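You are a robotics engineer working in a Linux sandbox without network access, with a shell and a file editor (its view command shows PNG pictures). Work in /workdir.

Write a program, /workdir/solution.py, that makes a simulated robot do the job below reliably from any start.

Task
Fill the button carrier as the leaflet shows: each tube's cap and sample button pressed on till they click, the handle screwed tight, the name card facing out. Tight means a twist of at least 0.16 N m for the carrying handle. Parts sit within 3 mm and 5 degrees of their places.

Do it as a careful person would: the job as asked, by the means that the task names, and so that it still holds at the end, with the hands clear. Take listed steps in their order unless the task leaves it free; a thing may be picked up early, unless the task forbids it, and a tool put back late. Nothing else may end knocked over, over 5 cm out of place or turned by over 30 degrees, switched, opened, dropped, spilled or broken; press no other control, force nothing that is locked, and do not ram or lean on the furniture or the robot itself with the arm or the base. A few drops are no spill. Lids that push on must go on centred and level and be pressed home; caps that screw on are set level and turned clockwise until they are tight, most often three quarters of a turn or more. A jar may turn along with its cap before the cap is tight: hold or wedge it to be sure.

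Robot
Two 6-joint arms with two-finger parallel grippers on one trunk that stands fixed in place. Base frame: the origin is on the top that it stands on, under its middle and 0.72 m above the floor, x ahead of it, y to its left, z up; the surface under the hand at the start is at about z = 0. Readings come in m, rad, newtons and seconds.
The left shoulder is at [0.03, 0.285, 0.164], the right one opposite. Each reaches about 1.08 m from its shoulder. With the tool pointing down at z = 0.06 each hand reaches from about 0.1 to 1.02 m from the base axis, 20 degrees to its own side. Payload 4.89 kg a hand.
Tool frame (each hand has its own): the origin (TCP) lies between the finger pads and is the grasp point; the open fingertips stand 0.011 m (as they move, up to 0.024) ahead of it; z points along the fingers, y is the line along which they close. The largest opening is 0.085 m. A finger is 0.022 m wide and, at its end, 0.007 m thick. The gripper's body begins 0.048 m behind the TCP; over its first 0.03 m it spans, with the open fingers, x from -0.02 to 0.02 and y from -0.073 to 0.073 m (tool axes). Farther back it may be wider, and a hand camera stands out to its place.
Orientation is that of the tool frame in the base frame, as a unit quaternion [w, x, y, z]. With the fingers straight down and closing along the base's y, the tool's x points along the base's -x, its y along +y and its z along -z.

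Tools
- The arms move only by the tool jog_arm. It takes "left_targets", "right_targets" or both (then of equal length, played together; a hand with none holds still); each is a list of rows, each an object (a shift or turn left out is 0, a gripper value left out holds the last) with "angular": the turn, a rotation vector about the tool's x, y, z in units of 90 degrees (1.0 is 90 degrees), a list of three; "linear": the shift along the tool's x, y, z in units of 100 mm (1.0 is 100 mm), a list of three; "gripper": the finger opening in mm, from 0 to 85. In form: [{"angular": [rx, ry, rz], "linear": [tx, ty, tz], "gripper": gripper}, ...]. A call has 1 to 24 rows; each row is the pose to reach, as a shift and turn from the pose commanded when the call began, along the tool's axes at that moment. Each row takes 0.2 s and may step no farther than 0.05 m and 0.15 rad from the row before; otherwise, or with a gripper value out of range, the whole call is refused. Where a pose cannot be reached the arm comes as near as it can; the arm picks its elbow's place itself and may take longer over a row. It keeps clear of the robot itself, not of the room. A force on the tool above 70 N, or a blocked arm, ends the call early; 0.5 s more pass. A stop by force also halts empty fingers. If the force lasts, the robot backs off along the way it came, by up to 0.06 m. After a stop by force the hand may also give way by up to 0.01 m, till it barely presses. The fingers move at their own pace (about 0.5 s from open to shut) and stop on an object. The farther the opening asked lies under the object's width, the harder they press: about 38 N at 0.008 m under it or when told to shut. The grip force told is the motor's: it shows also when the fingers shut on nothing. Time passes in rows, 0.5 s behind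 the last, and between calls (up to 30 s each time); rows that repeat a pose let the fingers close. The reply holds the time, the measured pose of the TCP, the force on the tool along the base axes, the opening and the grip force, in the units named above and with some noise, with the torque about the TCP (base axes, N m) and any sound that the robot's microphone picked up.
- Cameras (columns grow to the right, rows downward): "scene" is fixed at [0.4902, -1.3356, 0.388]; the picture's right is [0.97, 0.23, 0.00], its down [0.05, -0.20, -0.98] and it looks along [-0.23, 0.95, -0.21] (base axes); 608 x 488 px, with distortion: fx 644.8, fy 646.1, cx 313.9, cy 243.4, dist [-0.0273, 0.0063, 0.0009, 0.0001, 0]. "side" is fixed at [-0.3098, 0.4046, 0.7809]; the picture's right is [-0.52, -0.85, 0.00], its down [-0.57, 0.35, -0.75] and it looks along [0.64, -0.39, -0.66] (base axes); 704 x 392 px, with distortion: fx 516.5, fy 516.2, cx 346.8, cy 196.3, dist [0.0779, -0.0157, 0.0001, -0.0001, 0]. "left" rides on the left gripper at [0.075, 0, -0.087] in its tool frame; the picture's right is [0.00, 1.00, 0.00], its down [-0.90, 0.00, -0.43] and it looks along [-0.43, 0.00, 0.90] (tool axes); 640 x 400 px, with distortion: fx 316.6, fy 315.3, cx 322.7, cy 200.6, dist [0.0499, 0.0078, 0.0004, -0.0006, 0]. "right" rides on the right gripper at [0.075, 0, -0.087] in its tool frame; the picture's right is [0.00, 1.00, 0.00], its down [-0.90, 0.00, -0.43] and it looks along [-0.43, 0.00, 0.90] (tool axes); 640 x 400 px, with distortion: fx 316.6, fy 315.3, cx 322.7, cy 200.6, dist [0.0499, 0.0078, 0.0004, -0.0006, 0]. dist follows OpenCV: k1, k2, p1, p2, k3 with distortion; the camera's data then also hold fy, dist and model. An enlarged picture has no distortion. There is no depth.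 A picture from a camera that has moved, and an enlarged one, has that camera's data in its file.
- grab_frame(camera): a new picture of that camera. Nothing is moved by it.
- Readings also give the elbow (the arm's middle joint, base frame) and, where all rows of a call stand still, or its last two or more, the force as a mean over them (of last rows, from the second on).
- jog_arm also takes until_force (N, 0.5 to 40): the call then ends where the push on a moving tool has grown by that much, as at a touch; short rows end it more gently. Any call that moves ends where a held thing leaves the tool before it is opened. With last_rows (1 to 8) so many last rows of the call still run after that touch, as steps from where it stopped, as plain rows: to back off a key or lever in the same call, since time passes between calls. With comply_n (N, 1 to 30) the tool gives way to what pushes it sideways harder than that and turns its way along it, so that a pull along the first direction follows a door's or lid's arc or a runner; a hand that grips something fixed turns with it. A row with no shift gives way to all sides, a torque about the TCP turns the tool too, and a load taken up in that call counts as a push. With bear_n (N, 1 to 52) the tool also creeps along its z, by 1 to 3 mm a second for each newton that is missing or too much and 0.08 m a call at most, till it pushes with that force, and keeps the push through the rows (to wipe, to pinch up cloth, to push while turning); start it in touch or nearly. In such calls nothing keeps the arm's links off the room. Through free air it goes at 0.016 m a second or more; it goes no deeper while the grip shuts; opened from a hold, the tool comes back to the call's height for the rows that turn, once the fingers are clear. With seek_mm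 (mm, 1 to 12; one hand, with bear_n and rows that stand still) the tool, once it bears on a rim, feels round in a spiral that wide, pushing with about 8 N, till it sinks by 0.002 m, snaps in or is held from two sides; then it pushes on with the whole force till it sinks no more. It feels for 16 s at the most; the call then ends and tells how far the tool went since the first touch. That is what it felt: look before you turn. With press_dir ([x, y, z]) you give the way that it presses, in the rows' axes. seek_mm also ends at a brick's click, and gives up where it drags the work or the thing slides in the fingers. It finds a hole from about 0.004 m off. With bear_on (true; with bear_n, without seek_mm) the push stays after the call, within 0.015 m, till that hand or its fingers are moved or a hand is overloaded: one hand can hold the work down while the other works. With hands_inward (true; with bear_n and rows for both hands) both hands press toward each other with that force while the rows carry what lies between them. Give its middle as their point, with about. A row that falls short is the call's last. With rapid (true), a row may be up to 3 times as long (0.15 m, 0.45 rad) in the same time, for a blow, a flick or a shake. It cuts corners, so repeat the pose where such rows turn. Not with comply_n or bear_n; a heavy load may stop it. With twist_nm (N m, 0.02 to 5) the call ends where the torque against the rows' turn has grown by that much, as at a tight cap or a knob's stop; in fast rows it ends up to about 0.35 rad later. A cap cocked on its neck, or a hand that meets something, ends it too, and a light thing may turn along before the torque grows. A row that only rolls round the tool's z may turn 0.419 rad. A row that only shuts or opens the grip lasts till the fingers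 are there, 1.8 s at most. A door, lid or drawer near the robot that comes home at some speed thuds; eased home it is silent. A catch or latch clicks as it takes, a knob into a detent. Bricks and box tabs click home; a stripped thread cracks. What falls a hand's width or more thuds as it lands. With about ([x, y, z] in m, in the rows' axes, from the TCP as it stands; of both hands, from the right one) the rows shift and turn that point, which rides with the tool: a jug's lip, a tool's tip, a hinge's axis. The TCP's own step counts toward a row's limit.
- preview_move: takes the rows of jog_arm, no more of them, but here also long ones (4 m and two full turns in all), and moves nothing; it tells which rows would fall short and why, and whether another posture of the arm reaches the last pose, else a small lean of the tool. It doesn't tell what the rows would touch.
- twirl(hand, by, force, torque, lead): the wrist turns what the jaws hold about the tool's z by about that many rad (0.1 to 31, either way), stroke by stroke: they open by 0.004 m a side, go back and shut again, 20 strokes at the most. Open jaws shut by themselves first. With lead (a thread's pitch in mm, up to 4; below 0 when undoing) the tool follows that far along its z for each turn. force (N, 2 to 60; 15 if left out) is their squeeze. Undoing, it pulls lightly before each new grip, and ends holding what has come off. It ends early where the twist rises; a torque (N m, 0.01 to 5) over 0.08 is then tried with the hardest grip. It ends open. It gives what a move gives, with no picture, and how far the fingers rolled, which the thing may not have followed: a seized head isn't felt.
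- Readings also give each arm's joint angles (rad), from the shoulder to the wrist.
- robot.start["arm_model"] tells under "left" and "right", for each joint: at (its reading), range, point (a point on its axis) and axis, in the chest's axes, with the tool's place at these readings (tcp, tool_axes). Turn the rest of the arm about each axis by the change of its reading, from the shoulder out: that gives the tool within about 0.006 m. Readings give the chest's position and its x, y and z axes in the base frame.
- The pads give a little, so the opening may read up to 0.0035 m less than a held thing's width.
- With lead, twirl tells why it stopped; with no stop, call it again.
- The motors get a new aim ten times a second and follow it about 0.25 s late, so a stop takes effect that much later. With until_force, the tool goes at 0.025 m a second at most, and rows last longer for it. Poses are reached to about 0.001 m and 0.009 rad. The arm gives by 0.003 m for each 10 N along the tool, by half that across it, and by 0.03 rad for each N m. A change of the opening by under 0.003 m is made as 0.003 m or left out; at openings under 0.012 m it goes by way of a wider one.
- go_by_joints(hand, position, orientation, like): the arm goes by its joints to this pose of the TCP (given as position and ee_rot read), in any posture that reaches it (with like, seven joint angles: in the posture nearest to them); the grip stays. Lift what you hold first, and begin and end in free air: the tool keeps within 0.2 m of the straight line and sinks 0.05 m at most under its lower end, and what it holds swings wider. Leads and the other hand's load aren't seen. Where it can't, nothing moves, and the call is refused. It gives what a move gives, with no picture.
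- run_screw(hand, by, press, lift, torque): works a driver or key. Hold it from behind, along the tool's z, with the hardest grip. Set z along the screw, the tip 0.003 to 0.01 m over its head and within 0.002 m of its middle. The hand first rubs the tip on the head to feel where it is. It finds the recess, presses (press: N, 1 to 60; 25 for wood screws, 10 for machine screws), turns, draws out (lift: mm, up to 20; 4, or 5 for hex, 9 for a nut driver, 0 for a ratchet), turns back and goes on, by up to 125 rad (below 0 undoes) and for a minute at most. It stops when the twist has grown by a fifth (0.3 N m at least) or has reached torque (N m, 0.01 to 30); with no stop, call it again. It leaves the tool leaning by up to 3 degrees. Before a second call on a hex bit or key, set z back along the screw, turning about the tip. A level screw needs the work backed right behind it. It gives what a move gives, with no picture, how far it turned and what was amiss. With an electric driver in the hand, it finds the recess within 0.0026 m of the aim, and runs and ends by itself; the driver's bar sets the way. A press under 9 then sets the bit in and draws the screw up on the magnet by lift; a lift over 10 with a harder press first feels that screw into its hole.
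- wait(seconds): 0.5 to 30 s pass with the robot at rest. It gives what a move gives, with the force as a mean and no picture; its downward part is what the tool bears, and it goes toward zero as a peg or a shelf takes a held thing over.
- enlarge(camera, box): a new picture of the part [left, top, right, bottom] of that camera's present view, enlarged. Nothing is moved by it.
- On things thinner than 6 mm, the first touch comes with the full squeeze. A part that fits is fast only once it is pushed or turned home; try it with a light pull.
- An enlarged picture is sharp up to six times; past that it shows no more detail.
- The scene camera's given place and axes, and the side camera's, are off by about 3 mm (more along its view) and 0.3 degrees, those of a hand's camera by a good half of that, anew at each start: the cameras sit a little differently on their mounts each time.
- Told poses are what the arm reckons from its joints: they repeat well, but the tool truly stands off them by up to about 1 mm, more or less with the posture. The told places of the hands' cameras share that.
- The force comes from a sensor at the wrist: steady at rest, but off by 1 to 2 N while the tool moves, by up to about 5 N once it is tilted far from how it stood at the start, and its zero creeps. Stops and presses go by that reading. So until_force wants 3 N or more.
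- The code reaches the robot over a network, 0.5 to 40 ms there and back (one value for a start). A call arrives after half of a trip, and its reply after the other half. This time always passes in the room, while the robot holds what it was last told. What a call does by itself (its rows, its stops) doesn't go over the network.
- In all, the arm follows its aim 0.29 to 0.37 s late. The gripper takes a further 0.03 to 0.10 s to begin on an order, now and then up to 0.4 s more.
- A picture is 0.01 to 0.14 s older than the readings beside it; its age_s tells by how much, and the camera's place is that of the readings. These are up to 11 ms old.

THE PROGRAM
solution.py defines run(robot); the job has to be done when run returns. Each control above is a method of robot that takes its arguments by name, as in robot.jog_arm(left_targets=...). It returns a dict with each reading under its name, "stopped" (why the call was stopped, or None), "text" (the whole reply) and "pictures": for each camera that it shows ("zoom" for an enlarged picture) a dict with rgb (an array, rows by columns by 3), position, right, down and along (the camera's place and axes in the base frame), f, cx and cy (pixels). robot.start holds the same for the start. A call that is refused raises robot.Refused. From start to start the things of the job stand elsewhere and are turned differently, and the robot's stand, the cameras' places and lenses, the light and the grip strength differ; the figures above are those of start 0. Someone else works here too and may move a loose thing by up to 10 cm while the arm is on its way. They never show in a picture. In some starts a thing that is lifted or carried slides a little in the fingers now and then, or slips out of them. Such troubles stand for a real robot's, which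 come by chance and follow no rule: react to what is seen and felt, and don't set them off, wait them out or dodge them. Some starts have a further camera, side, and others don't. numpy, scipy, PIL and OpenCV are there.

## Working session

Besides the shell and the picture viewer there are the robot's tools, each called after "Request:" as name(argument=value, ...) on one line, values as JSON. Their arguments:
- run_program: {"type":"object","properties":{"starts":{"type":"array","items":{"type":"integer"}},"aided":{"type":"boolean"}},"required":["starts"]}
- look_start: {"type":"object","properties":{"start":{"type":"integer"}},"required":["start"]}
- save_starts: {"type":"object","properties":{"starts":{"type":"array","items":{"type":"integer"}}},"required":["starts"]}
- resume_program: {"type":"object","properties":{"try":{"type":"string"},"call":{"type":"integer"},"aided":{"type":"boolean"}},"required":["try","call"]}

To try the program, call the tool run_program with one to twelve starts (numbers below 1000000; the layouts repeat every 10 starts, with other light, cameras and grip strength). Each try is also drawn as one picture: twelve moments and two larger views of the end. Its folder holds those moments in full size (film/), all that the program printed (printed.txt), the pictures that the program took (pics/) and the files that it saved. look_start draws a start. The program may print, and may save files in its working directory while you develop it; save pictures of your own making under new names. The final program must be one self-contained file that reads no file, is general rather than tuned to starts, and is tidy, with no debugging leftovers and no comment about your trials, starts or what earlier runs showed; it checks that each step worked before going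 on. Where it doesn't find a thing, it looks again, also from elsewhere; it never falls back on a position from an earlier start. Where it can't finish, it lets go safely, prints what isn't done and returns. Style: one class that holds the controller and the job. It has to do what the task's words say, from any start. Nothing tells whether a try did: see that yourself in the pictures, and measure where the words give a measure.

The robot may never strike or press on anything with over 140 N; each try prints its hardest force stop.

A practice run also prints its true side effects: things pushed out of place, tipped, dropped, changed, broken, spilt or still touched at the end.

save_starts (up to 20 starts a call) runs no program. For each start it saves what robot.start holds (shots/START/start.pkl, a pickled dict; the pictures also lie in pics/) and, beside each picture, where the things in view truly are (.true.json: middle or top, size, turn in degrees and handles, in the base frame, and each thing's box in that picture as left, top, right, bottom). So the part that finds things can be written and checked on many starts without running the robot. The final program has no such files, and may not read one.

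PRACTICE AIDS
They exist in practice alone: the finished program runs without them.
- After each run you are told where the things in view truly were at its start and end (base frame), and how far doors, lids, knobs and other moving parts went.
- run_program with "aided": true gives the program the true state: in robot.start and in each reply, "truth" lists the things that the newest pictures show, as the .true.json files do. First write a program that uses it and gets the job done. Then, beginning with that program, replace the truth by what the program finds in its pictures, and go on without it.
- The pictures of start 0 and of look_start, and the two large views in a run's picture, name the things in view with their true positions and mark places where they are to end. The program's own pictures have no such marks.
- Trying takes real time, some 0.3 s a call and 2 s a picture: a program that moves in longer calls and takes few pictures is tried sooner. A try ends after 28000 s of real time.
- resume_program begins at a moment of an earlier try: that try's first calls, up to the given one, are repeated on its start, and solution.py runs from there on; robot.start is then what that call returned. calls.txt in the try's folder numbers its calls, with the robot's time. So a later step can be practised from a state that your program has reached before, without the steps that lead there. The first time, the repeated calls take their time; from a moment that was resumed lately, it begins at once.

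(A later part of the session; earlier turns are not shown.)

```bash
cd /workdir && cat src/20_view.py src/40_parts.py
```

```text
# ---------------------------------------------------------------- pictures

TABLE_TINT = np.array([0.79, 1.0, 1.14])
# For each colour: its hue, how far the hue may be off, and its least saturation.
COLOURS = {"pink": (322, 30, 0.25), "purple": (264, 22, 0.25), "blue": (228, 12, 0.4),
           "teal": (174, 19, 0.38), "yellow": (54, 13, 0.47), "orange": (21, 12, 0.48)}


def white_balance(rgb):
    """Gains that give the table, which fills most of the picture, its usual tint."""
    pixels = np.asarray(rgb, float)[::4, ::4].reshape(-1, 3) + 1
    bluish = pixels[(pixels[:, 1] > 50) & (pixels[:, 2] > 1.08 * pixels[:, 0])]
    return TABLE_TINT / np.median(bluish / bluish[:, 1:2], axis=0)


def make_view(picture, gains=np.ones(3)):
    """A picture with its camera as told."""
    rgb = cv2.GaussianBlur(np.float32(np.asarray(picture["rgb"]) * gains / 255), (0, 0), 0.7)
    lens = np.array([[picture["f"], 0, picture["cx"]], [0, picture.get("fy", picture["f"]), picture["cy"]], [0, 0, 1]])
    return SimpleNamespace(rgb=rgb, lens=lens, dist=np.array(picture.get("dist", np.zeros(5)), float),
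                           eye=np.array(picture["position"], float),
                           axes=np.array([picture["right"], picture["down"], picture["along"]], float).T)


def corrected(view, correction):
    """The view with its camera shifted and turned in its own axes."""
    return SimpleNamespace(**dict(vars(view), eye=view.eye + view.axes @ correction[:3], axes=view.axes @ turn(correction[3:], 1)))


def project(view, points):
    c = (np.asarray(points, float) - view.eye) @ view.axes
    x, y = np.moveaxis(c[..., :2] / np.maximum(c[..., 2:], 1e-3), -1, 0)
    k1, k2, p1, p2, k3 = view.dist
    r2 = np.minimum(x * x + y * y, 3)
    radial = 1 + r2 * (k1 + r2 * (k2 + r2 * k3))
    u = x * radial + 2 * p1 * x * y + p2 * (r2 + 2 * x * x)
    v = y * radial + 2 * p2 * x * y + p1 * (r2 + 2 * y * y)
    return np.stack([u, v], -1) * np.diag(view.lens)[:2] + view.lens[:2, 2]


def in_picture(view, points, border=2):
    pixels, size = project(view, points), np.array(view.rgb.shape[1::-1])
    return np.all((pixels >= border) & (pixels <= size - 1 - border), axis=-1)


def sample(view, points):
    """The colours that the view shows at these points; black outside the picture."""
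    pixels = np.float32(np.clip(project(view, points), -9, 9999))
    grid = pixels.reshape(-1, pixels.shape[-2], 2)
    return cv2.remap(view.rgb, grid[..., 0], grid[..., 1], cv2.INTER_LINEAR).reshape(pixels.shape[:-1] + (3,))


def grid_on(centre, half, step, axes=np.eye(3)):
    """Points of a plane, rows along its first axis and columns along its second."""
    a, b = (np.arange(-h, h + step / 2, step) for h in np.broadcast_to(half, 2))
    return centre + a[:, None, None] * axes[:, 0] + b[:, None] * axes[:, 1]


def hsv(rgb):
    return np.moveaxis(cv2.cvtColor(rgb.reshape(-1, 1, 3), cv2.COLOR_RGB2HSV).reshape(rgb.shape), -1, 0)


def hue_near(hue, middle, spread):
    return np.abs((hue - middle + 180) % 360 - 180) < spread


def is_coloured(rgb, colour):
    hue, saturation, value = hsv(rgb)
    middle, spread, least = COLOURS[colour]
    return hue_near(hue, middle, spread) & (saturation > least) & (value > 0.1)


def is_table(rgb):
    hue, saturation, value = hsv(rgb)
    return hue_near(hue, 204, 14) & (saturation > 0.18) & (saturation < 0.46) & (value > 0.2)


def is_light_wood(rgb):
    hue, saturation, value = hsv(rgb)
    return hue_near(hue, 42, 8) & (saturation > 0.2) & (saturation < 0.5) & (value > 0.15)


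def is_dark_wood(rgb):
    hue, saturation, value = hsv(rgb)
    return hue_near(hue, 12, 22) & (saturation > 0.08) & (saturation < 0.56) & (value > 0.08) & (value < 0.7)


def is_white(rgb):
    hue, saturation, value = hsv(rgb)
    return (saturation < 0.17) & (value > 0.42)


def is_paper(rgb):
    hue, saturation, value = hsv(rgb)
    return (saturation < 0.17) & (value > 0.25)


def whiteness(rgb):
    return 1.7 * rgb.min(-1) - 0.7 * rgb.max(-1)


def patch(x, y, half, border):
    """A pattern that takes the mean within a rectangle less the mean of its border."""
    beyond = np.maximum(np.abs(x) - half[0], np.abs(y) - half[1])
    inside, around = beyond <= 0, (beyond > 0) & (beyond <= border)
    return inside / inside.sum() - around / around.sum()


def best_match(view, layers, centre, half, size, step, yaws, axes=np.eye(3)):
    """The best score, place and yaw of a thing that reaches size from its middle, within half of centre.

    Each layer is a height, a function that rates colours, and the thing's pattern at that height.
    """
    cells = grid_on(np.zeros(3), step * np.ceil(size / step), step)
    points = grid_on(centre, np.add(half, size), step, axes)
    rated = [np.float32(rate(sample(view, points + height * axes[:, 2]))) for height, rate, _ in layers]
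    found = []
    for yaw in yaws:
        x, y, _ = np.moveaxis(cells @ turn(Z, yaw), -1, 0)
        score = sum(cv2.matchTemplate(r, np.float32(layer[2](x, y)), cv2.TM_CCORR) for r, layer in zip(rated, layers))
        row, column = np.array(np.unravel_index(score.argmax(), score.shape)) + len(cells) // 2
        found.append((score.max(), points[row, column], yaw))
    return max(found, key=lambda f: f[0])


# ---------------------------------------------------------------- fitting outlines

# Each of these rates, for lines of colours that run from inside a thing to outside, where its edge is.

def black_edge(lines):
    return np.gradient(np.sqrt(lines.max(-1)), axis=1)


def white_edge(lines):
    return -np.gradient(np.sqrt(np.maximum(whiteness(lines), 0) + 0.05), axis=1)


def colour_edge(lines):
    root = np.sqrt(lines + 0.01)
    bright = root.mean(-1, keepdims=True)
    return norm(np.gradient(np.concatenate([root / bright, 0.5 * np.log(bright)], -1), axis=1), axis=-1)


def scan_across(view, outline, edge, reach, count=33):
    """Lines across an outline: their directions, the steps along them, and the edge's strength (about 1 at best) there."""
    points, outward, tangent = outline
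    across = unit(np.cross(points - view.eye, tangent))
    across *= np.sign((across * outward).sum(1))[:, None]
    steps = np.linspace(-reach, reach, count)
    lines = points[:, None] + across[:, None] * steps[:, None]
    strength = edge(np.mean([sample(view, lines + s * tangent[:, None]) for s in np.linspace(-0.0006, 0.0006, 5)], 0))
    strength = np.maximum(strength, 0) * in_picture(view, lines).all(1)[:, None]
    return across, steps, strength / max(np.percentile(strength.max(1), 70), 1e-6)


def best_shift(view, outline, edge, reach, axes):
    """The shift along the first two axes that lays the outline on the most edges, and how much it stands out."""
    across, steps, strength = scan_across(view, outline, edge, 1.5 * reach, 61)
    shifts = grid_on(np.zeros(3), reach, reach / 20, axes).reshape(-1, 3)
    cells = np.rint((shifts @ across.T - steps[0]) / (steps[1] - steps[0])).astype(int)
    score = np.minimum(strength, 0.6)[np.arange(len(across)), cells].mean(1)
    return shifts[score.argmax()], score.max() / max(np.median(score), 1e-6)


def find_edges(view, outline, edge, reach):
    """For each point of an outline: the plane through the camera in which its edge lies, and a weight."""
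    across, steps, strength = scan_across(view, outline, edge, reach)
    peak, top = strength.argmax(1), strength.max(1)
    share = np.maximum(strength - 0.6 * top[:, None], 0) * (np.abs(np.arange(len(steps)) - peak[:, None]) < 9) + 1e-12
    found = outline[0] + across * (share @ steps / share.sum(1))[:, None]
    weight = (peak > 0) * (peak < len(steps) - 1) * np.minimum(top / 0.5, 1) ** 2
    return unit(np.cross(found - view.eye, outline[2])) @ view.axes, weight


def fit_outlines(scene, guess, edge, reaches, pull=0.0):
    """Fits scene(values) -> [(view, outline), ...] to the pictures; gives the values and the share of edges that agree."""
    values = guess = np.asarray(guess, float)
    for reach in reaches:
        edges = [find_edges(view, outline, edge, reach) for view, outline in scene(values)]
        weights = np.concatenate([weight for _, weight in edges])

        def misses(v):
            return np.concatenate([((outline[0] - view.eye) @ view.axes * planes).sum(1)
                                   for (view, outline), (planes, _) in zip(scene(v), edges)])

        values = least_squares(lambda v: np.r_[misses(v) * weights, (v - guess) * pull], values,
                               loss="cauchy", f_scale=max(reach / 8, 0.0002), x_scale=0.001, gtol=None, max_nfev=15).x
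    return values, np.mean((np.abs(misses(values)) < 0.0006) & (weights > 0.2))


def round_outline(view, centre, radius, wall=0.0, axes=np.eye(3), count=60):
    """Points, outward directions and tangents of a cylinder: its rim, or its foot where the wall faces the camera."""
    angles = np.linspace(0, 2 * np.pi, count, endpoint=False)
    outward = np.c_[np.cos(angles), np.sin(angles)] @ axes[:, :2].T
    facing = outward @ (view.eye - centre) > radius
    return centre + radius * outward - wall * facing[:, None] * axes[:, 2], outward, np.cross(axes[:, 2], outward)


def box_outline(centre, axes, half, runs):
    """The same for a rectangle; runs gives for its +x, +y, -x and -y side where along it the points lie."""
    sides = zip((X, Y, -X, -Y), (Y, X, Y, X), runs)
    rows = [(out * np.r_[half, 0] + s * along, out, along) for out, along, run in sides for s in run]
    points, outward, tangent = np.array(rows).transpose(1, 0, 2) @ axes.T
    return centre + points, outward, tangent


def box_silhouette(eye, half):
    """The same for a box as seen from eye, all in the box's own axes."""
    rows, e = [], np.eye(3)
    for (i, k), a, b in itertools.product(itertools.combinations(range(3), 2), (-1, 1), (-1, 1)):
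        if (a * eye[i] > half[i]) != (b * eye[k] > half[k]):
            out, along = a * e[i] + b * e[k], 3 - i - k
            run = np.linspace(-1, 1, 8 + int(300 * half[along])) * max(half[along] - 0.002, 0.0002)
            rows += [(out * half + s * e[along], out, e[along]) for s in run]
    return np.array(rows).transpose(1, 0, 2)


def joined(outlines):
    return [np.concatenate(each) for each in zip(*outlines)]


# ---------------------------------------------------------------- holding the parts

HOLDER = np.array([-0.083, 0.0, 0.0])
# The width between the fingers, how deep under its top a part is gripped, how far the fingertips reach past that
# point, the height of its top in the carrier, and the height of its top while its place is looked at.
HOLD = {
    "tube": SimpleNamespace(width=0.029, depth=0.016, inset=0.016, seated=0.103, hover=0.15),
    "cap": SimpleNamespace(width=0.037, depth=0.0085, inset=0.0075, seated=0.11, hover=0.175),
    "button": SimpleNamespace(width=0.023, depth=0.002, inset=0.003, seated=0.1172, hover=0.18),
    "handle": SimpleNamespace(width=0.032, depth=0.011, inset=0.013, seated=0.17, hover=0.215),
    "card": SimpleNamespace(width=0.002, depth=0.008, inset=0.007, seated=0.058, hover=0.095)}
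LIFT, PLAY, SQUEEZE = 0.05, 0.016, 0.007
YAWS = [turn(Z, yaw) for yaw in np.radians(np.arange(0, 360, 15))]


def part_solids(kind, top, axes):
    if kind == "card":
        return [solid(top - CARD_HALF[2] * axes[:, 2], CARD_HALF, axes=axes)]
    shape = ROUND[kind]
    pieces = [(shape.radius, 0.024), (0.0075, shape.height)] if kind == "handle" else [(shape.radius, shape.height)]
    return [solid(top - length / 2 * axes[:, 2], (0, 0, length / 2), radius, axes=axes) for radius, length in pieces]


def stand_solids(kind, top, axes):
    """What a part stands in at the start."""
    if kind == "card":
        return [solid(at(top, 0.011), (0.006, 0.046, 0.011), axes=axes), upright(top - 0.115 * axes[:, 1], 0.018, 0.035)]
    return {"tube": [upright(top, 0.045, 0.03)], "handle": [upright(top, 0.018, 0.035)]}.get(kind, [])


def part_balls(kind):
    """A part as balls (x, y, z, radius) from the middle of its top."""
    return np.array({
        "tube": [(0, 0, -d, 0.0145) for d in np.linspace(0.012, 0.083, 7)],
        "cap": [(0.0095 * np.cos(a), 0.0095 * np.sin(a), -0.0095, 0.0105) for a in np.arange(8) * np.pi / 4],
        "button": [(0, 0, -0.003, 0.0115)],
        "handle": [(0, 0, -0.012, 0.017)] + [(0, 0, -d, 0.0075) for d in np.linspace(0.03, 0.135, 10)],
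        "card": [(0, y, -d, 0.004) for y in np.linspace(-0.039, 0.039, 8) for d in (0.004, 0.025, 0.046)]}[kind])


def grasps(kind):
    """Ways to hold a part, the best first: a cost, and the TCP and the tool's axes from the middle of its top."""
    hold, ways = HOLD[kind], []
    sides = itertools.product((np.pi / 2, -np.pi / 2), (0, 0.016, -0.016, 0.032, -0.032)) if kind == "card" else [(0, 0)]
    for (yaw, along), tilt in itertools.product(sides, (0, 12, -12, 24, -24, 36, -36, 45, -45)):
        axes = pointing_down(yaw, np.radians(tilt))
        raised = 0.005 * abs(np.sin(np.radians(tilt))) * (kind in ("cap", "button"))
        tcp = along * Y + (raised - hold.depth) * Z - (tip_of(hold.width) - hold.inset) * axes[:, 2]
        ways.append(SimpleNamespace(cost=abs(tilt) / 30 + 0.3 * (tilt < 0) + 10 * abs(along), tcp=tcp, axes=axes))
    return sorted(ways, key=lambda way: way.cost)


def tool_for(grasp, top, axes):
    """The pose of the tool when a part that is held so has this pose."""
    return top + axes @ grasp.tcp, axes @ grasp.axes


TIGHT = 0.16
COLOURED = ("tube", "cap", "button")
# For setting a part in: from how far over its place it goes slowly, the force that ends its way, and how near it then is.
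ENTRY = {"tube": (0.028, 12, 0.012), "cap": (0.018, 6, 0.006), "button": (0.012, 5, 0.0045),
         "handle": (0.02, 6, 0.009), "card": (0.018, 3, 0.006)}
# Where each kind of thing is looked for at first: the middle and the half sizes of an area.
ZONES = {"tube": (np.array([0.3, 0.28, 0]), 0.28), "cap": (np.array([0.17, -0.28, 0]), (0.19, 0.25)),
         "button": (np.array([0.25, -0.3, 0]), (0.15, 0.28)), "handle": (np.array([0.1, 0.2, 0]), 0.25),
         "card": (np.array([0.1, 0.28, 0]), 0.2), "carrier": (np.array([0.2, 0, 0]), 0.15), "leaflet": (np.array([0.36, -0.33, 0]), 0.2)}
# Where the hands' cameras stand for the first look round, and the tools' tilt there in degrees.
POSTS = {"right": [((0.3, -0.25, 0.48), 18), ((0.2, 0.0, 0.5), 35), ((0.26, -0.36, 0.48), 20)],
         "left": [((0.42, 0.27, 0.48), 35), ((0.33, 0.2, 0.46), 25)]}
```

```bash
cd /workdir && cat src/30_find.py
```

```text
# ---------------------------------------------------------------- finding the things

CARRIER_HALF, CARRIER_TOP = np.array([0.072, 0.1]), 0.03
HOLES = np.array([(0.042 * row, 0.068 * column, 0) for row in (1, -1) for column in (1, 0, -1)])
CARD_HALF, CARD_TOP = np.array([0.001, 0.042, 0.025]), 0.058
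PLATE_HALF, PLATE_AT, PLATE_TOP = (0.03, 0.105), -0.045, 0.008
LEAFLET_HALF, LEAFLET_LEAN = np.array([0.15, 0.212, 0.002]), np.radians(30)
PLAN_AT, PLAN_SCALE = np.array([0.046, -0.136, 0.0]), 0.427
ROUND = {
    "tube": SimpleNamespace(radius=0.0145, height=0.095, top=0.1, seen=0.0132, drop=0.0021, wall=0.0036),
    "cap": SimpleNamespace(radius=0.0185, height=0.019, top=0.019, seen=0.018, drop=0.001, wall=0.017),
    "button": SimpleNamespace(radius=0.0115, height=0.013, top=0.024, seen=0.0115, drop=0.0016, wall=0.004),
    "handle": SimpleNamespace(radius=0.016, height=0.141, top=0.148, seen=0.016, drop=0.004, wall=0.006)}


def finger_outline(tcp, axes, width):
    half, tip = width / 2, tip_of(width)
    rows = []
    for s in (-1, 1):
        rows += [((x, s * half, tip), Z, X) for x in np.linspace(-0.005, 0.005, 8)]
        rows += [((-0.011, s * half, tip - z), -X, Z) for z in np.linspace(0.006, 0.022, 8)]
        rows += [((0.0095, s * (half + y), tip - 0.0015), Z, Y) for y in np.linspace(0.0015, 0.0055, 8)]
    points, outward, tangent = np.array(rows).transpose(1, 0, 2) @ axes.T
    return tcp + points, outward, tangent


def ring_share(mask, inner, outer):
    """For each cell: the share of the ring around it, given in cells, that lies in the mask."""
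    n = int(outer)
    r = np.hypot(*np.mgrid[-n:n + 1, -n:n + 1])
    ring = np.float32((r >= inner) & (r <= outer))
    return cv2.filter2D(np.float32(mask), -1, ring / ring.sum(), borderType=cv2.BORDER_CONSTANT)


def is_part(rgb, kind, colour):
    return is_white(rgb) if kind == "tube" else is_dark_wood(rgb) if kind == "handle" else is_coloured(rgb, colour)


def find_round(view, kind, colour, top, half):
    """Places near top (the middle of its top face) where such a round part shows, the likeliest first."""
    shape = ROUND[kind]
    step, below = shape.radius / 9, (shape.drop + shape.wall / 2) * Z
    points = grid_on(top - below, np.add(half, 2 * shape.radius), step)
    rgb = sample(view, points)
    mask = is_part(rgb, kind, colour)
    score = ring_share(mask, 5 if kind == "cap" else 0, 7.5) - 2 * ring_share(mask | ~in_picture(view, points), 13, 16)
    if kind in ("cap", "button") and top[2] < 0.03:
        score *= np.minimum(ring_share(is_table(rgb) | is_light_wood(rgb), 13, 16) / 0.45, 1)
    score[:17], score[-17:], score[:, :17], score[:, -17:] = 0, 0, 0, 0
    found = []
    while score.max() > 0.55 and len(found) < 12:
        around = norm(points - points.reshape(-1, 3)[score.argmax()], axis=-1) < 2 * shape.radius
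        found.append(points[around & (score > 0.85 * score.max())].mean(0) + below)
        score[around] = 0
    return found


def fit_round(view, kind, top, axes=np.eye(3), reach=0.005):
    """The middle of a round part's top face, from its outline; None if the outline isn't there."""
    shape = ROUND[kind]

    def scene(v):
        centre = top + axes @ [v[0], v[1], -shape.drop]
        walls = (0, shape.wall) if kind == "tube" else (shape.wall,)
        return [(view, joined([round_outline(view, centre, shape.seen + v[2], wall, axes) for wall in walls]))]

    shift, clarity = best_shift(*scene(np.zeros(3))[0], colour_edge, reach, axes)
    narrow = max(0.0012, 2.5 * norm(top - view.eye) / view.lens[0, 0])
    v, share = fit_outlines(scene, shift @ axes, colour_edge, (narrow, narrow), pull=[0, 0, 2])
    fit_round.last = v, share, clarity
    return top + axes @ [v[0], v[1], 0] if clarity > 2 and share > 0.5 else None


def label_votes(view, top):
    """How much of each colour the side of a tube shows."""
    toward = unit((view.eye - top) * [1, 1, 0])
    side = np.array([turn(Z, a) @ toward for a in np.linspace(-0.7, 0.7, 7)])
    points = top + 0.0145 * side - np.linspace(0.02, 0.042, 12)[:, None, None] * Z
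    slant = norm((view.eye - top)[:2]) / (view.eye - top)[2]
    return np.array([is_coloured(sample(view, points), colour).mean() for colour in COLOURS]) * (0.12 < slant < 0.9)


def carrier_outline(view, place):
    axes = turn(Z, place[2])
    long, short = np.linspace(-0.085, 0.085, 60), np.linspace(-0.058, 0.058, 40)
    rim = box_outline(at(place, CARRIER_TOP - 0.0006), axes, CARRIER_HALF, (long, short, long[np.abs(long) > 0.055], short))
    return joined([rim] + [round_outline(view, at(place, CARRIER_TOP) + axes @ hole, 0.0163, count=30) for hole in HOLES])


def fit_carrier(view, place, reach=0.006):
    """The carrier's x, y and yaw, with its card holder on its -x side; None if it isn't near place."""
    place = place + best_shift(view, carrier_outline(view, place), colour_edge, reach, np.eye(3))[0]
    narrow = max(0.0012, 2 * norm(at(place, CARRIER_TOP) - view.eye) / view.lens[0, 0])
    place, share = fit_outlines(lambda v: [(view, carrier_outline(view, v))], place, colour_edge, (2 * narrow, narrow, narrow))
    clarity = best_shift(view, carrier_outline(view, place), colour_edge, 0.006, np.eye(3))[1]
    fit_carrier.last = share, clarity
    return place if clarity > 1.45 else None


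def find_carrier(view, near, half):
    layer = CARRIER_TOP, lambda rgb: 1.0 * is_dark_wood(rgb) - is_table(rgb), lambda x, y: patch(x, y, CARRIER_HALF, 0.012)
    _, middle, yaw = best_match(view, [layer], at(near, 0), half, 0.14, 0.003, np.radians(np.arange(-90, 90, 3)))
    place = fit_carrier(view, at(middle, yaw))
    if place is None:
        return None
    axes = turn(Z, place[2])
    brass = [1 - is_table(sample(view, grid_on(at(place, 0.02) + s * 0.083 * axes[:, 0], (0.003, 0.04), 0.002, axes))).mean() for s in (-1, 1)]
    return place + [0, 0, np.pi * (brass[1] > brass[0] + 0.4)]


def find_leaflet(view):
    """The middle of the leaflet's lower edge and its axes (up the sheet, to its left, out of it), or None."""
    def foot(x, y):
        sheet = (x > 0) & (x < 0.012) & (np.abs(y) < LEAFLET_HALF[1])
        table = (x > -0.015) & (x < 0.012) & (np.abs(y) < LEAFLET_HALF[1] + 0.015) & ~sheet
        return sheet / sheet.sum() - table / table.sum()

    layer = 0.002, lambda rgb: 1.0 * is_paper(rgb) - is_table(rgb), foot
    score, middle, yaw = best_match(view, [layer], np.array([0.38, -0.3, 0]), (0.15, 0.25), 0.23, 0.003, np.radians(np.arange(-40, 41)))
    return (middle, turn(Z, yaw) @ turn(Y, LEAFLET_LEAN - np.pi / 2)) if score > 1.2 else None


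def read_plan(view, middle, axes):
    """The colour of each hole, from the leaflet's drawing of the carrier from above; None if it can't be read."""
    layer = 0.0, lambda rgb: ~is_paper(rgb) | (rgb.max(-1) < 0.3), lambda x, y: patch(x, y, PLAN_SCALE * CARRIER_HALF, 0.006)
    score, middle, yaw = best_match(view, [layer], middle, 0.03, 0.06, 0.001, np.radians(np.arange(-4, 5, 2)), axes)
    spots = np.array([grid_on(middle + PLAN_SCALE * axes @ turn(Z, yaw) @ hole, 0.005, 0.001, axes) for hole in HOLES])
    rgb = sample(view, spots)
    votes = np.array([is_coloured(rgb, colour).mean((1, 2)) for colour in COLOURS]).T
    holes, colours = linear_sum_assignment(-votes)
    read_plan.last = score, votes
    return [list(COLOURS)[i] for i in colours] if score > 0.5 and votes[holes, colours].min() > 0.2 else None


def find_wall(view):
    """How far the table is seen to go to the left, where a wall stands."""
    points = grid_on(np.array([0.35, 0.6, 0]), (0.12, 0.3), 0.004)
    table = is_table(sample(view, points)).mean(0) > 0.5
    return points[0, np.cumsum(2 * table - 1).argmax(), 1]


def find_card(view, near, half):
    """The middle of the card's top edge and its axes (across, along and up), with the handle's cup on its -y side; or None."""
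    plate = PLATE_TOP, is_light_wood, lambda x, y: patch(x, y - PLATE_AT, PLATE_HALF, 0.008)
    edge = CARD_TOP, whiteness, lambda x, y: 2 * patch(x, y, (0.0012, CARD_HALF[1]), 0.004)
    score, middle, yaw = best_match(view, [plate, edge], at(near, 0), half, 0.17, 0.0015, np.radians(np.arange(0, 360, 3)))
    find_card.last = score
    return (at(middle, CARD_TOP), turn(Z, yaw)) if score > 0.6 else None


def fit_card(view, top, axes):
    """The same more exactly, from the outline of the card's upper part."""
    half = CARD_HALF * [1, 1, 0.7]
    outline = box_silhouette((view.eye - top) @ axes + half[2] * Z, half)
    outline = outline[:, outline[0, :, 2] > 0.001 - half[2]]
    outline[0, :, 2] -= half[2]

    def scene(v):
        points, outward, tangent = outline @ (turn(Z, v[2]) @ axes).T
        return [(view, (top + axes @ at(v, 0) + points, outward, tangent))]

    v = np.zeros(3)
    for reach in (0.004, 0.012):
        v = v + best_shift(*scene(v)[0], white_edge, reach, axes)[0] @ axes
        v, share = fit_outlines(scene, v, white_edge, (0.003, 0.0015, 0.0012))
    fit_card.last = v, share
    return (top + axes @ at(v, 0), turn(Z, v[2]) @ axes) if share > 0.6 else None
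```

```bash
cd /workdir && cat src/50_motion.py
```

```text
# ---------------------------------------------------------------- the controller and the job

class CarrierJob:
    def __init__(self, robot):
        self.robot = robot
        self.state = robot.start
        self.random = np.random.default_rng(0)
        self.things = {}
        self.parts = {(kind, colour): SimpleNamespace(kind=kind, colour=colour, name=f"{colour or ''} {kind}".strip(), top=None,
                                                      axes=np.eye(3), face=-1, not_at=[], doubted=False, placed=False, done=False)
                      for kind in HOLD for colour in (COLOURS if kind in COLOURED else [None])}
        self.carrier = None
        self.layout = None
        self.clicked = False
        self.wall = 0.58
        self.held = {hand: None for hand in HANDS}
        self.gains = {hand: np.ones(3) for hand in HANDS}
        self.correction = {hand: np.zeros(6) for hand in HANDS}
        self.cameras = {}
        for hand in HANDS:
            view, (tcp, axes) = make_view(robot.start["pictures"][hand]), self.pose(hand)
            view.eye, view.axes = (view.eye - tcp) @ axes, axes.T @ view.axes
            self.cameras[hand] = view

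    # -- readings

    def call(self, control, **arguments):
        reply = getattr(self.robot, control)(**arguments)
        if "left_position" in reply:
            self.state = reply
        self.clicked |= any(sound in str(reply.get("heard")) for sound in ("snap", "click"))
        return reply

    def pose(self, hand):
        w, x, y, z = self.state[hand + "_ee_rot"]
        return np.array(self.state[hand + "_position"]), Rotation.from_quat([x, y, z, w]).as_matrix()

    def joints(self, hand):
        return np.delete(self.state[hand + "_joint angles"], 2)

    def width(self, hand):
        return self.state[hand + "_grip_width"]

    def force(self, hand):
        return np.array(self.state[hand + "_ft_force"])

    # -- keeping clear

    def obstacles(self, ignore=()):
        return [s for name, solids in self.things.items() if name not in ignore for s in solids]

    def shoulder_room(self, hand, swings):
        """The least room that the shoulder has on its way from here to each of these angles."""
        now = self.joints(hand)[0]
        steps = now + np.arange(-120, 121) * 0.04
        centres, radii = link_balls(forward(hand, np.c_[steps, np.zeros((len(steps), 5))])[2][1:2], 0.02)
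        room = (distance_to(centres, self.obstacles(["unseen"])) - radii).min(1) - 0.002
        room = np.where(room >= room[120] - 0.001, np.maximum(room, 0.001), room)
        return np.interp(swings, steps, np.r_[np.minimum.accumulate(room[120::-1])[:0:-1], np.minimum.accumulate(room[120:])])

    def spare(self, hand, q, width=None, load=None, ignore=(), others=None):
        """For rows of joint angles: the room left beyond the least that has to be kept.

        There is a row of results for each posture of the other arm in others, if that is given.
        """
        q = np.atleast_2d(q)
        postures = [self.joints(OTHER[hand])] if others is None else others
        result = np.full((len(postures), len(q)), -1.0)
        good = joints_allowed(np.nan_to_num(q, nan=9))
        if good.any():
            tcp, axes, links = forward(hand, q[good])
            balls = gripper_balls(self.width(hand) if width is None else width)
            load = self.held[hand].balls if load is None and self.held[hand] else load
            balls = balls if load is None else np.vstack([balls, load])
            tool = tcp[:, None] + balls[:, :3] @ axes.transpose(0, 2, 1)
            arm, arm_radii = link_balls(links[2:])
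            wrist, wrist_radii = link_balls(links[5:])
            body, radii = np.concatenate([tool, arm], 1), np.r_[balls[:, 3], arm_radii + 0.002]
            front, front_radii = np.concatenate([tool, wrist], 1), np.r_[balls[:, 3], wrist_radii]
            feet = [upright(FOOT * m, 0.077, 0.1) for m in MIRROR.values()]
            gaps = [distance_to(body, self.obstacles(ignore)) - radii - 0.002,
                    distance_to(body, POST) - radii - 0.006,
                    distance_to(front, feet) - front_radii - 0.004,
                    self.wall - body[..., 1] - radii - 0.012,
                    body[..., 2] - radii + 0.012,
                    link_distance(tool, links[4]) - balls[:, 3] - 0.03]
            gaps += [link_distance(front, link) - front_radii - keep for link, keep in zip(links, (0.03, 0.038, 0.037))]
            own = np.min([g.min(1) for g in gaps], 0)
            for row, posture in zip(result, postures):
                row[good] = np.minimum(own, (distance_to(body, arm_solids(OTHER[hand], posture)) - radii).min(1) - 0.024)
            result[:, good] = np.where(self.shoulder_room(hand, q[good, 0]) > 0, result[:, good], -1)
        return result[0] if others is None else result

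    def route(self, hand, goal, keep):
        """Joint angles from here to goal with clear straight stretches between them, or None."""
        ends = np.array([self.joints(hand), goal])
        at_ends = self.spare(hand, ends)
        if at_ends[1] < 0:
            return None

        def clear(a, b):
            q = np.linspace(a, b, int(np.abs(b - a) @ LEVER / 0.015) + 2)
            away = np.abs(q[:, None] - ends) @ LEVER
            return np.all(self.spare(hand, q) >= np.minimum(keep, (at_ends - 0.001 + 0.05 * away).min(1)))

        if clear(*ends):
            return ends
        tcp, axes, _ = forward(hand, ends)
        outward = unit((tcp - FOOT * MIRROR[hand]) * [1, 1, 0])
        near = np.vstack([inverse(hand, tcp + up * Z + out * outward - back * axes[:, :, 2], axes)
                          for up in (0.0, 0.05, 0.1, 0.2) for out, back in ((0, 0), (0.05, 0), (0.12, 0), (0, 0.06))])
        loose = self.random.uniform([ends[:, 0].min() - 0.5, -0.8, 0.6, 0, 0, 0], [ends[:, 0].max() + 0.5, 0.6, 2.3, 0, 0, 0], (300, 6))
        mix = ends[0] + self.random.random((len(loose), 1)) * (ends[1] - ends[0])
        loose[:, 3] = loose[:, 1] + loose[:, 2] - (mix[:, 1] + mix[:, 2] - mix[:, 3])
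        loose[:, 4:] = mix[:, 4:]
        near, loose = near[self.spare(hand, near) > keep / 2], loose[self.spare(hand, loose) > keep + 0.01]
        nodes = np.vstack([ends, near, loose[:40]])
        cost = norm((nodes[:, None] - nodes) * LEVER, axis=-1) + 0.05
        checked = set()
        for _ in range(200):
            length, before = dijkstra(cost, indices=0, return_predecessors=True)
            if not np.isfinite(length[1]):
                return None
            path = [1]
            while path[0] != 0:
                path.insert(0, before[path[0]])
            for a, b in zip(path, path[1:]):
                if (a, b) not in checked and not clear(nodes[a], nodes[b]):
                    cost[a, b] = cost[b, a] = 0
                    break
                checked.add((a, b))
            else:
                return nodes[path]
        return None

    def parking(self, hand):
        """Where this arm is and where else it can wait."""
        return np.vstack([self.joints(hand), PARKED[self.spare(hand, PARKED, others=[PARKED[1]])[0] > 0.015]])

    # -- moving

    def jog(self, hand, poses, opening=None, **options):
        """One jog through poses given in the base frame."""
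        tcp, axes = self.pose(hand)
        rows = [{"linear": (10 * (p - tcp) @ axes).tolist(),
                 "angular": (Rotation.from_matrix(axes.T @ r).as_rotvec() * 2 / np.pi).tolist()} for p, r in poses]
        if opening is not None:
            rows = [dict(row, gripper=1000 * opening) for row in rows]
        return self.call("jog_arm", **{hand + "_targets": rows}, **options)

    def follow(self, hand, poses, opening=None, **options):
        for first in range(0, len(poses), 22):
            if self.jog(hand, poses[first:first + 22], opening, **options)["stopped"]:
                return False
        return True

    def slide(self, hand, goal, goal_axes=None, step=0.025, **options):
        """A straight move of the tool."""
        tcp, axes = self.pose(hand)
        spin = np.zeros(3) if goal_axes is None else Rotation.from_matrix(goal_axes @ axes.T).as_rotvec()
        count = int(1.5 * max(norm(goal - tcp) / step, norm(spin) / 0.12)) + 1
        poses = [(tcp + t * (goal - tcp), turn(spin, t) @ axes) for t in eased(count)]
        return self.follow(hand, poses + poses[-1:], **options)

    def set_fingers(self, hand, opening):
        self.call("jog_arm", **{hand + "_targets": [{"gripper": 1000 * opening}] * 2})
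        return self.width(hand)

    def travel(self, hand, path, opening=None):
        """Moves along a route."""
        rows = []
        for a, b in zip(path, path[1:]):
            tcp, axes, _ = forward(hand, np.linspace(a, b, 21))
            spin = Rotation.from_matrix(axes[1:] @ axes[:-1].transpose(0, 2, 1)).magnitude()
            count = int(30 * max(norm(np.diff(tcp, axis=0), axis=1).max() / 0.042, spin.max() / 0.125)) + 1
            rows += [a + t * (b - a) for t in eased(count)] + [b]
        tcp, axes, _ = forward(hand, np.array(rows))
        return self.follow(hand, list(zip(tcp, axes)), opening) and norm(self.pose(hand)[0] - tcp[-1]) < 0.01

    def go(self, hand, goal):
        for keep in (0.015, 0.004):
            path = self.route(hand, goal, keep)
            if path is not None:
                return self.travel(hand, path)
        return False

    def make_way(self, hand, q, **model):
        """Moves the other arm aside, if need be, so that this one has room in all these postures."""
        other = OTHER[hand]
        places = self.parking(other)
        room = np.minimum(self.spare(hand, q, others=places, **model).min(1), 0.05)
        gap = [(distance_to(link_balls(forward(hand, q)[2][4:])[0], arm_solids(other, place))).min() for place in places]
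        merit = room + 0.1 * np.minimum(gap, 0.22) - 0.002 * np.abs(places - places[0]) @ LEVER
        for i in np.argsort(-merit):
            if room[i] < 0:
                break
            if i == 0 or self.go(other, places[i]):
                return True
        return False

    # -- looking

    def snap(self, hand, box=None):
        if box is None:
            picture = self.call("grab_frame", camera=hand)["pictures"][hand]
        else:
            picture = self.call("enlarge", camera=hand, box=box)["pictures"]["zoom"]
        return corrected(make_view(picture, self.gains[hand]), self.correction[hand])

    def snap_at(self, hand, point, radius):
        """An enlarged picture of what lies within radius of the point."""
        tcp, axes = self.pose(hand)
        camera, point = self.cameras[hand], (point - tcp) @ axes
        size = np.array(camera.rgb.shape[1::-1])
        depth = (point - camera.eye) @ camera.axes[:, 2]
        half = size / size[1] * np.clip(camera.lens[0, 0] * radius / depth, size[1] / 10, size[1] / 2)
        middle = np.clip(project(camera, point), half, size - half)
        return self.snap(hand, [int(round(v)) for v in np.r_[middle - half, middle + half]])

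    def look_at(self, hand, target, distance, facing=-Z, spread=0.03):
        """Brings the hand's camera to where nothing hides the target; False if there is no such place."""
        axes = np.array([pointing_down(yaw, tilt) for yaw in np.radians(np.arange(0, 360, 15))
                         for tilt in np.radians(np.arange(-25, 60, 10))])
        sight = axes @ SIGHT
        eyes = target - distance * sight
        q = inverse(hand, eyes - axes @ CAMERA_AT, axes)
        spare = self.spare(hand, q)
        cost = 2 * norm(sight - facing, axis=1) + 0.5 * norm((q - self.joints(hand)) * LEVER, axis=1) + 10 * np.maximum(0.04 - spare, 0)
        corners = target + spread * np.array([X, -X, Y, -Y])
        tried = 0
        for i in sorted(np.flatnonzero(spare > 0.012), key=lambda i: cost[i]):
            lines = eyes[i] + np.linspace(0.05, 0.9, 20)[:, None, None] * (corners - eyes[i])
            blinds = arm_solids(hand, q[i])[:7] + arm_solids(OTHER[hand], self.joints(OTHER[hand])) + POST
            if distance_to(lines, blinds).min() > 0.001:
                if self.go(hand, q[i]):
                    return True
                tried += 1
                if tried == 3:
                    break
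        return False

    def stand_at(self, hand, eye, yaw, tilt):
        """Brings the hand's camera to this place; the angles are the tool's, in degrees."""
        axes = pointing_down(*np.radians([yaw, tilt]))
        q = inverse(hand, eye - axes @ CAMERA_AT, axes)[0]
        return self.spare(hand, q)[0] > 0.005 and self.go(hand, q)

    def calibrate(self, hand, shots):
        """Finds how the camera sits on its mount from pictures of the open fingers, given with the tool's poses."""
        def scene(shift):
            return [(corrected(view, np.r_[shift, 0, 0, 0]), finger_outline(*pose, 0.085)) for view, pose in shots]

        shift, share = fit_outlines(scene, np.zeros(3), black_edge, (0.005, 0.002, 0.0015))
        if share > 0.5:
            self.correction[hand][:3] += shift
        return share > 0.5
```

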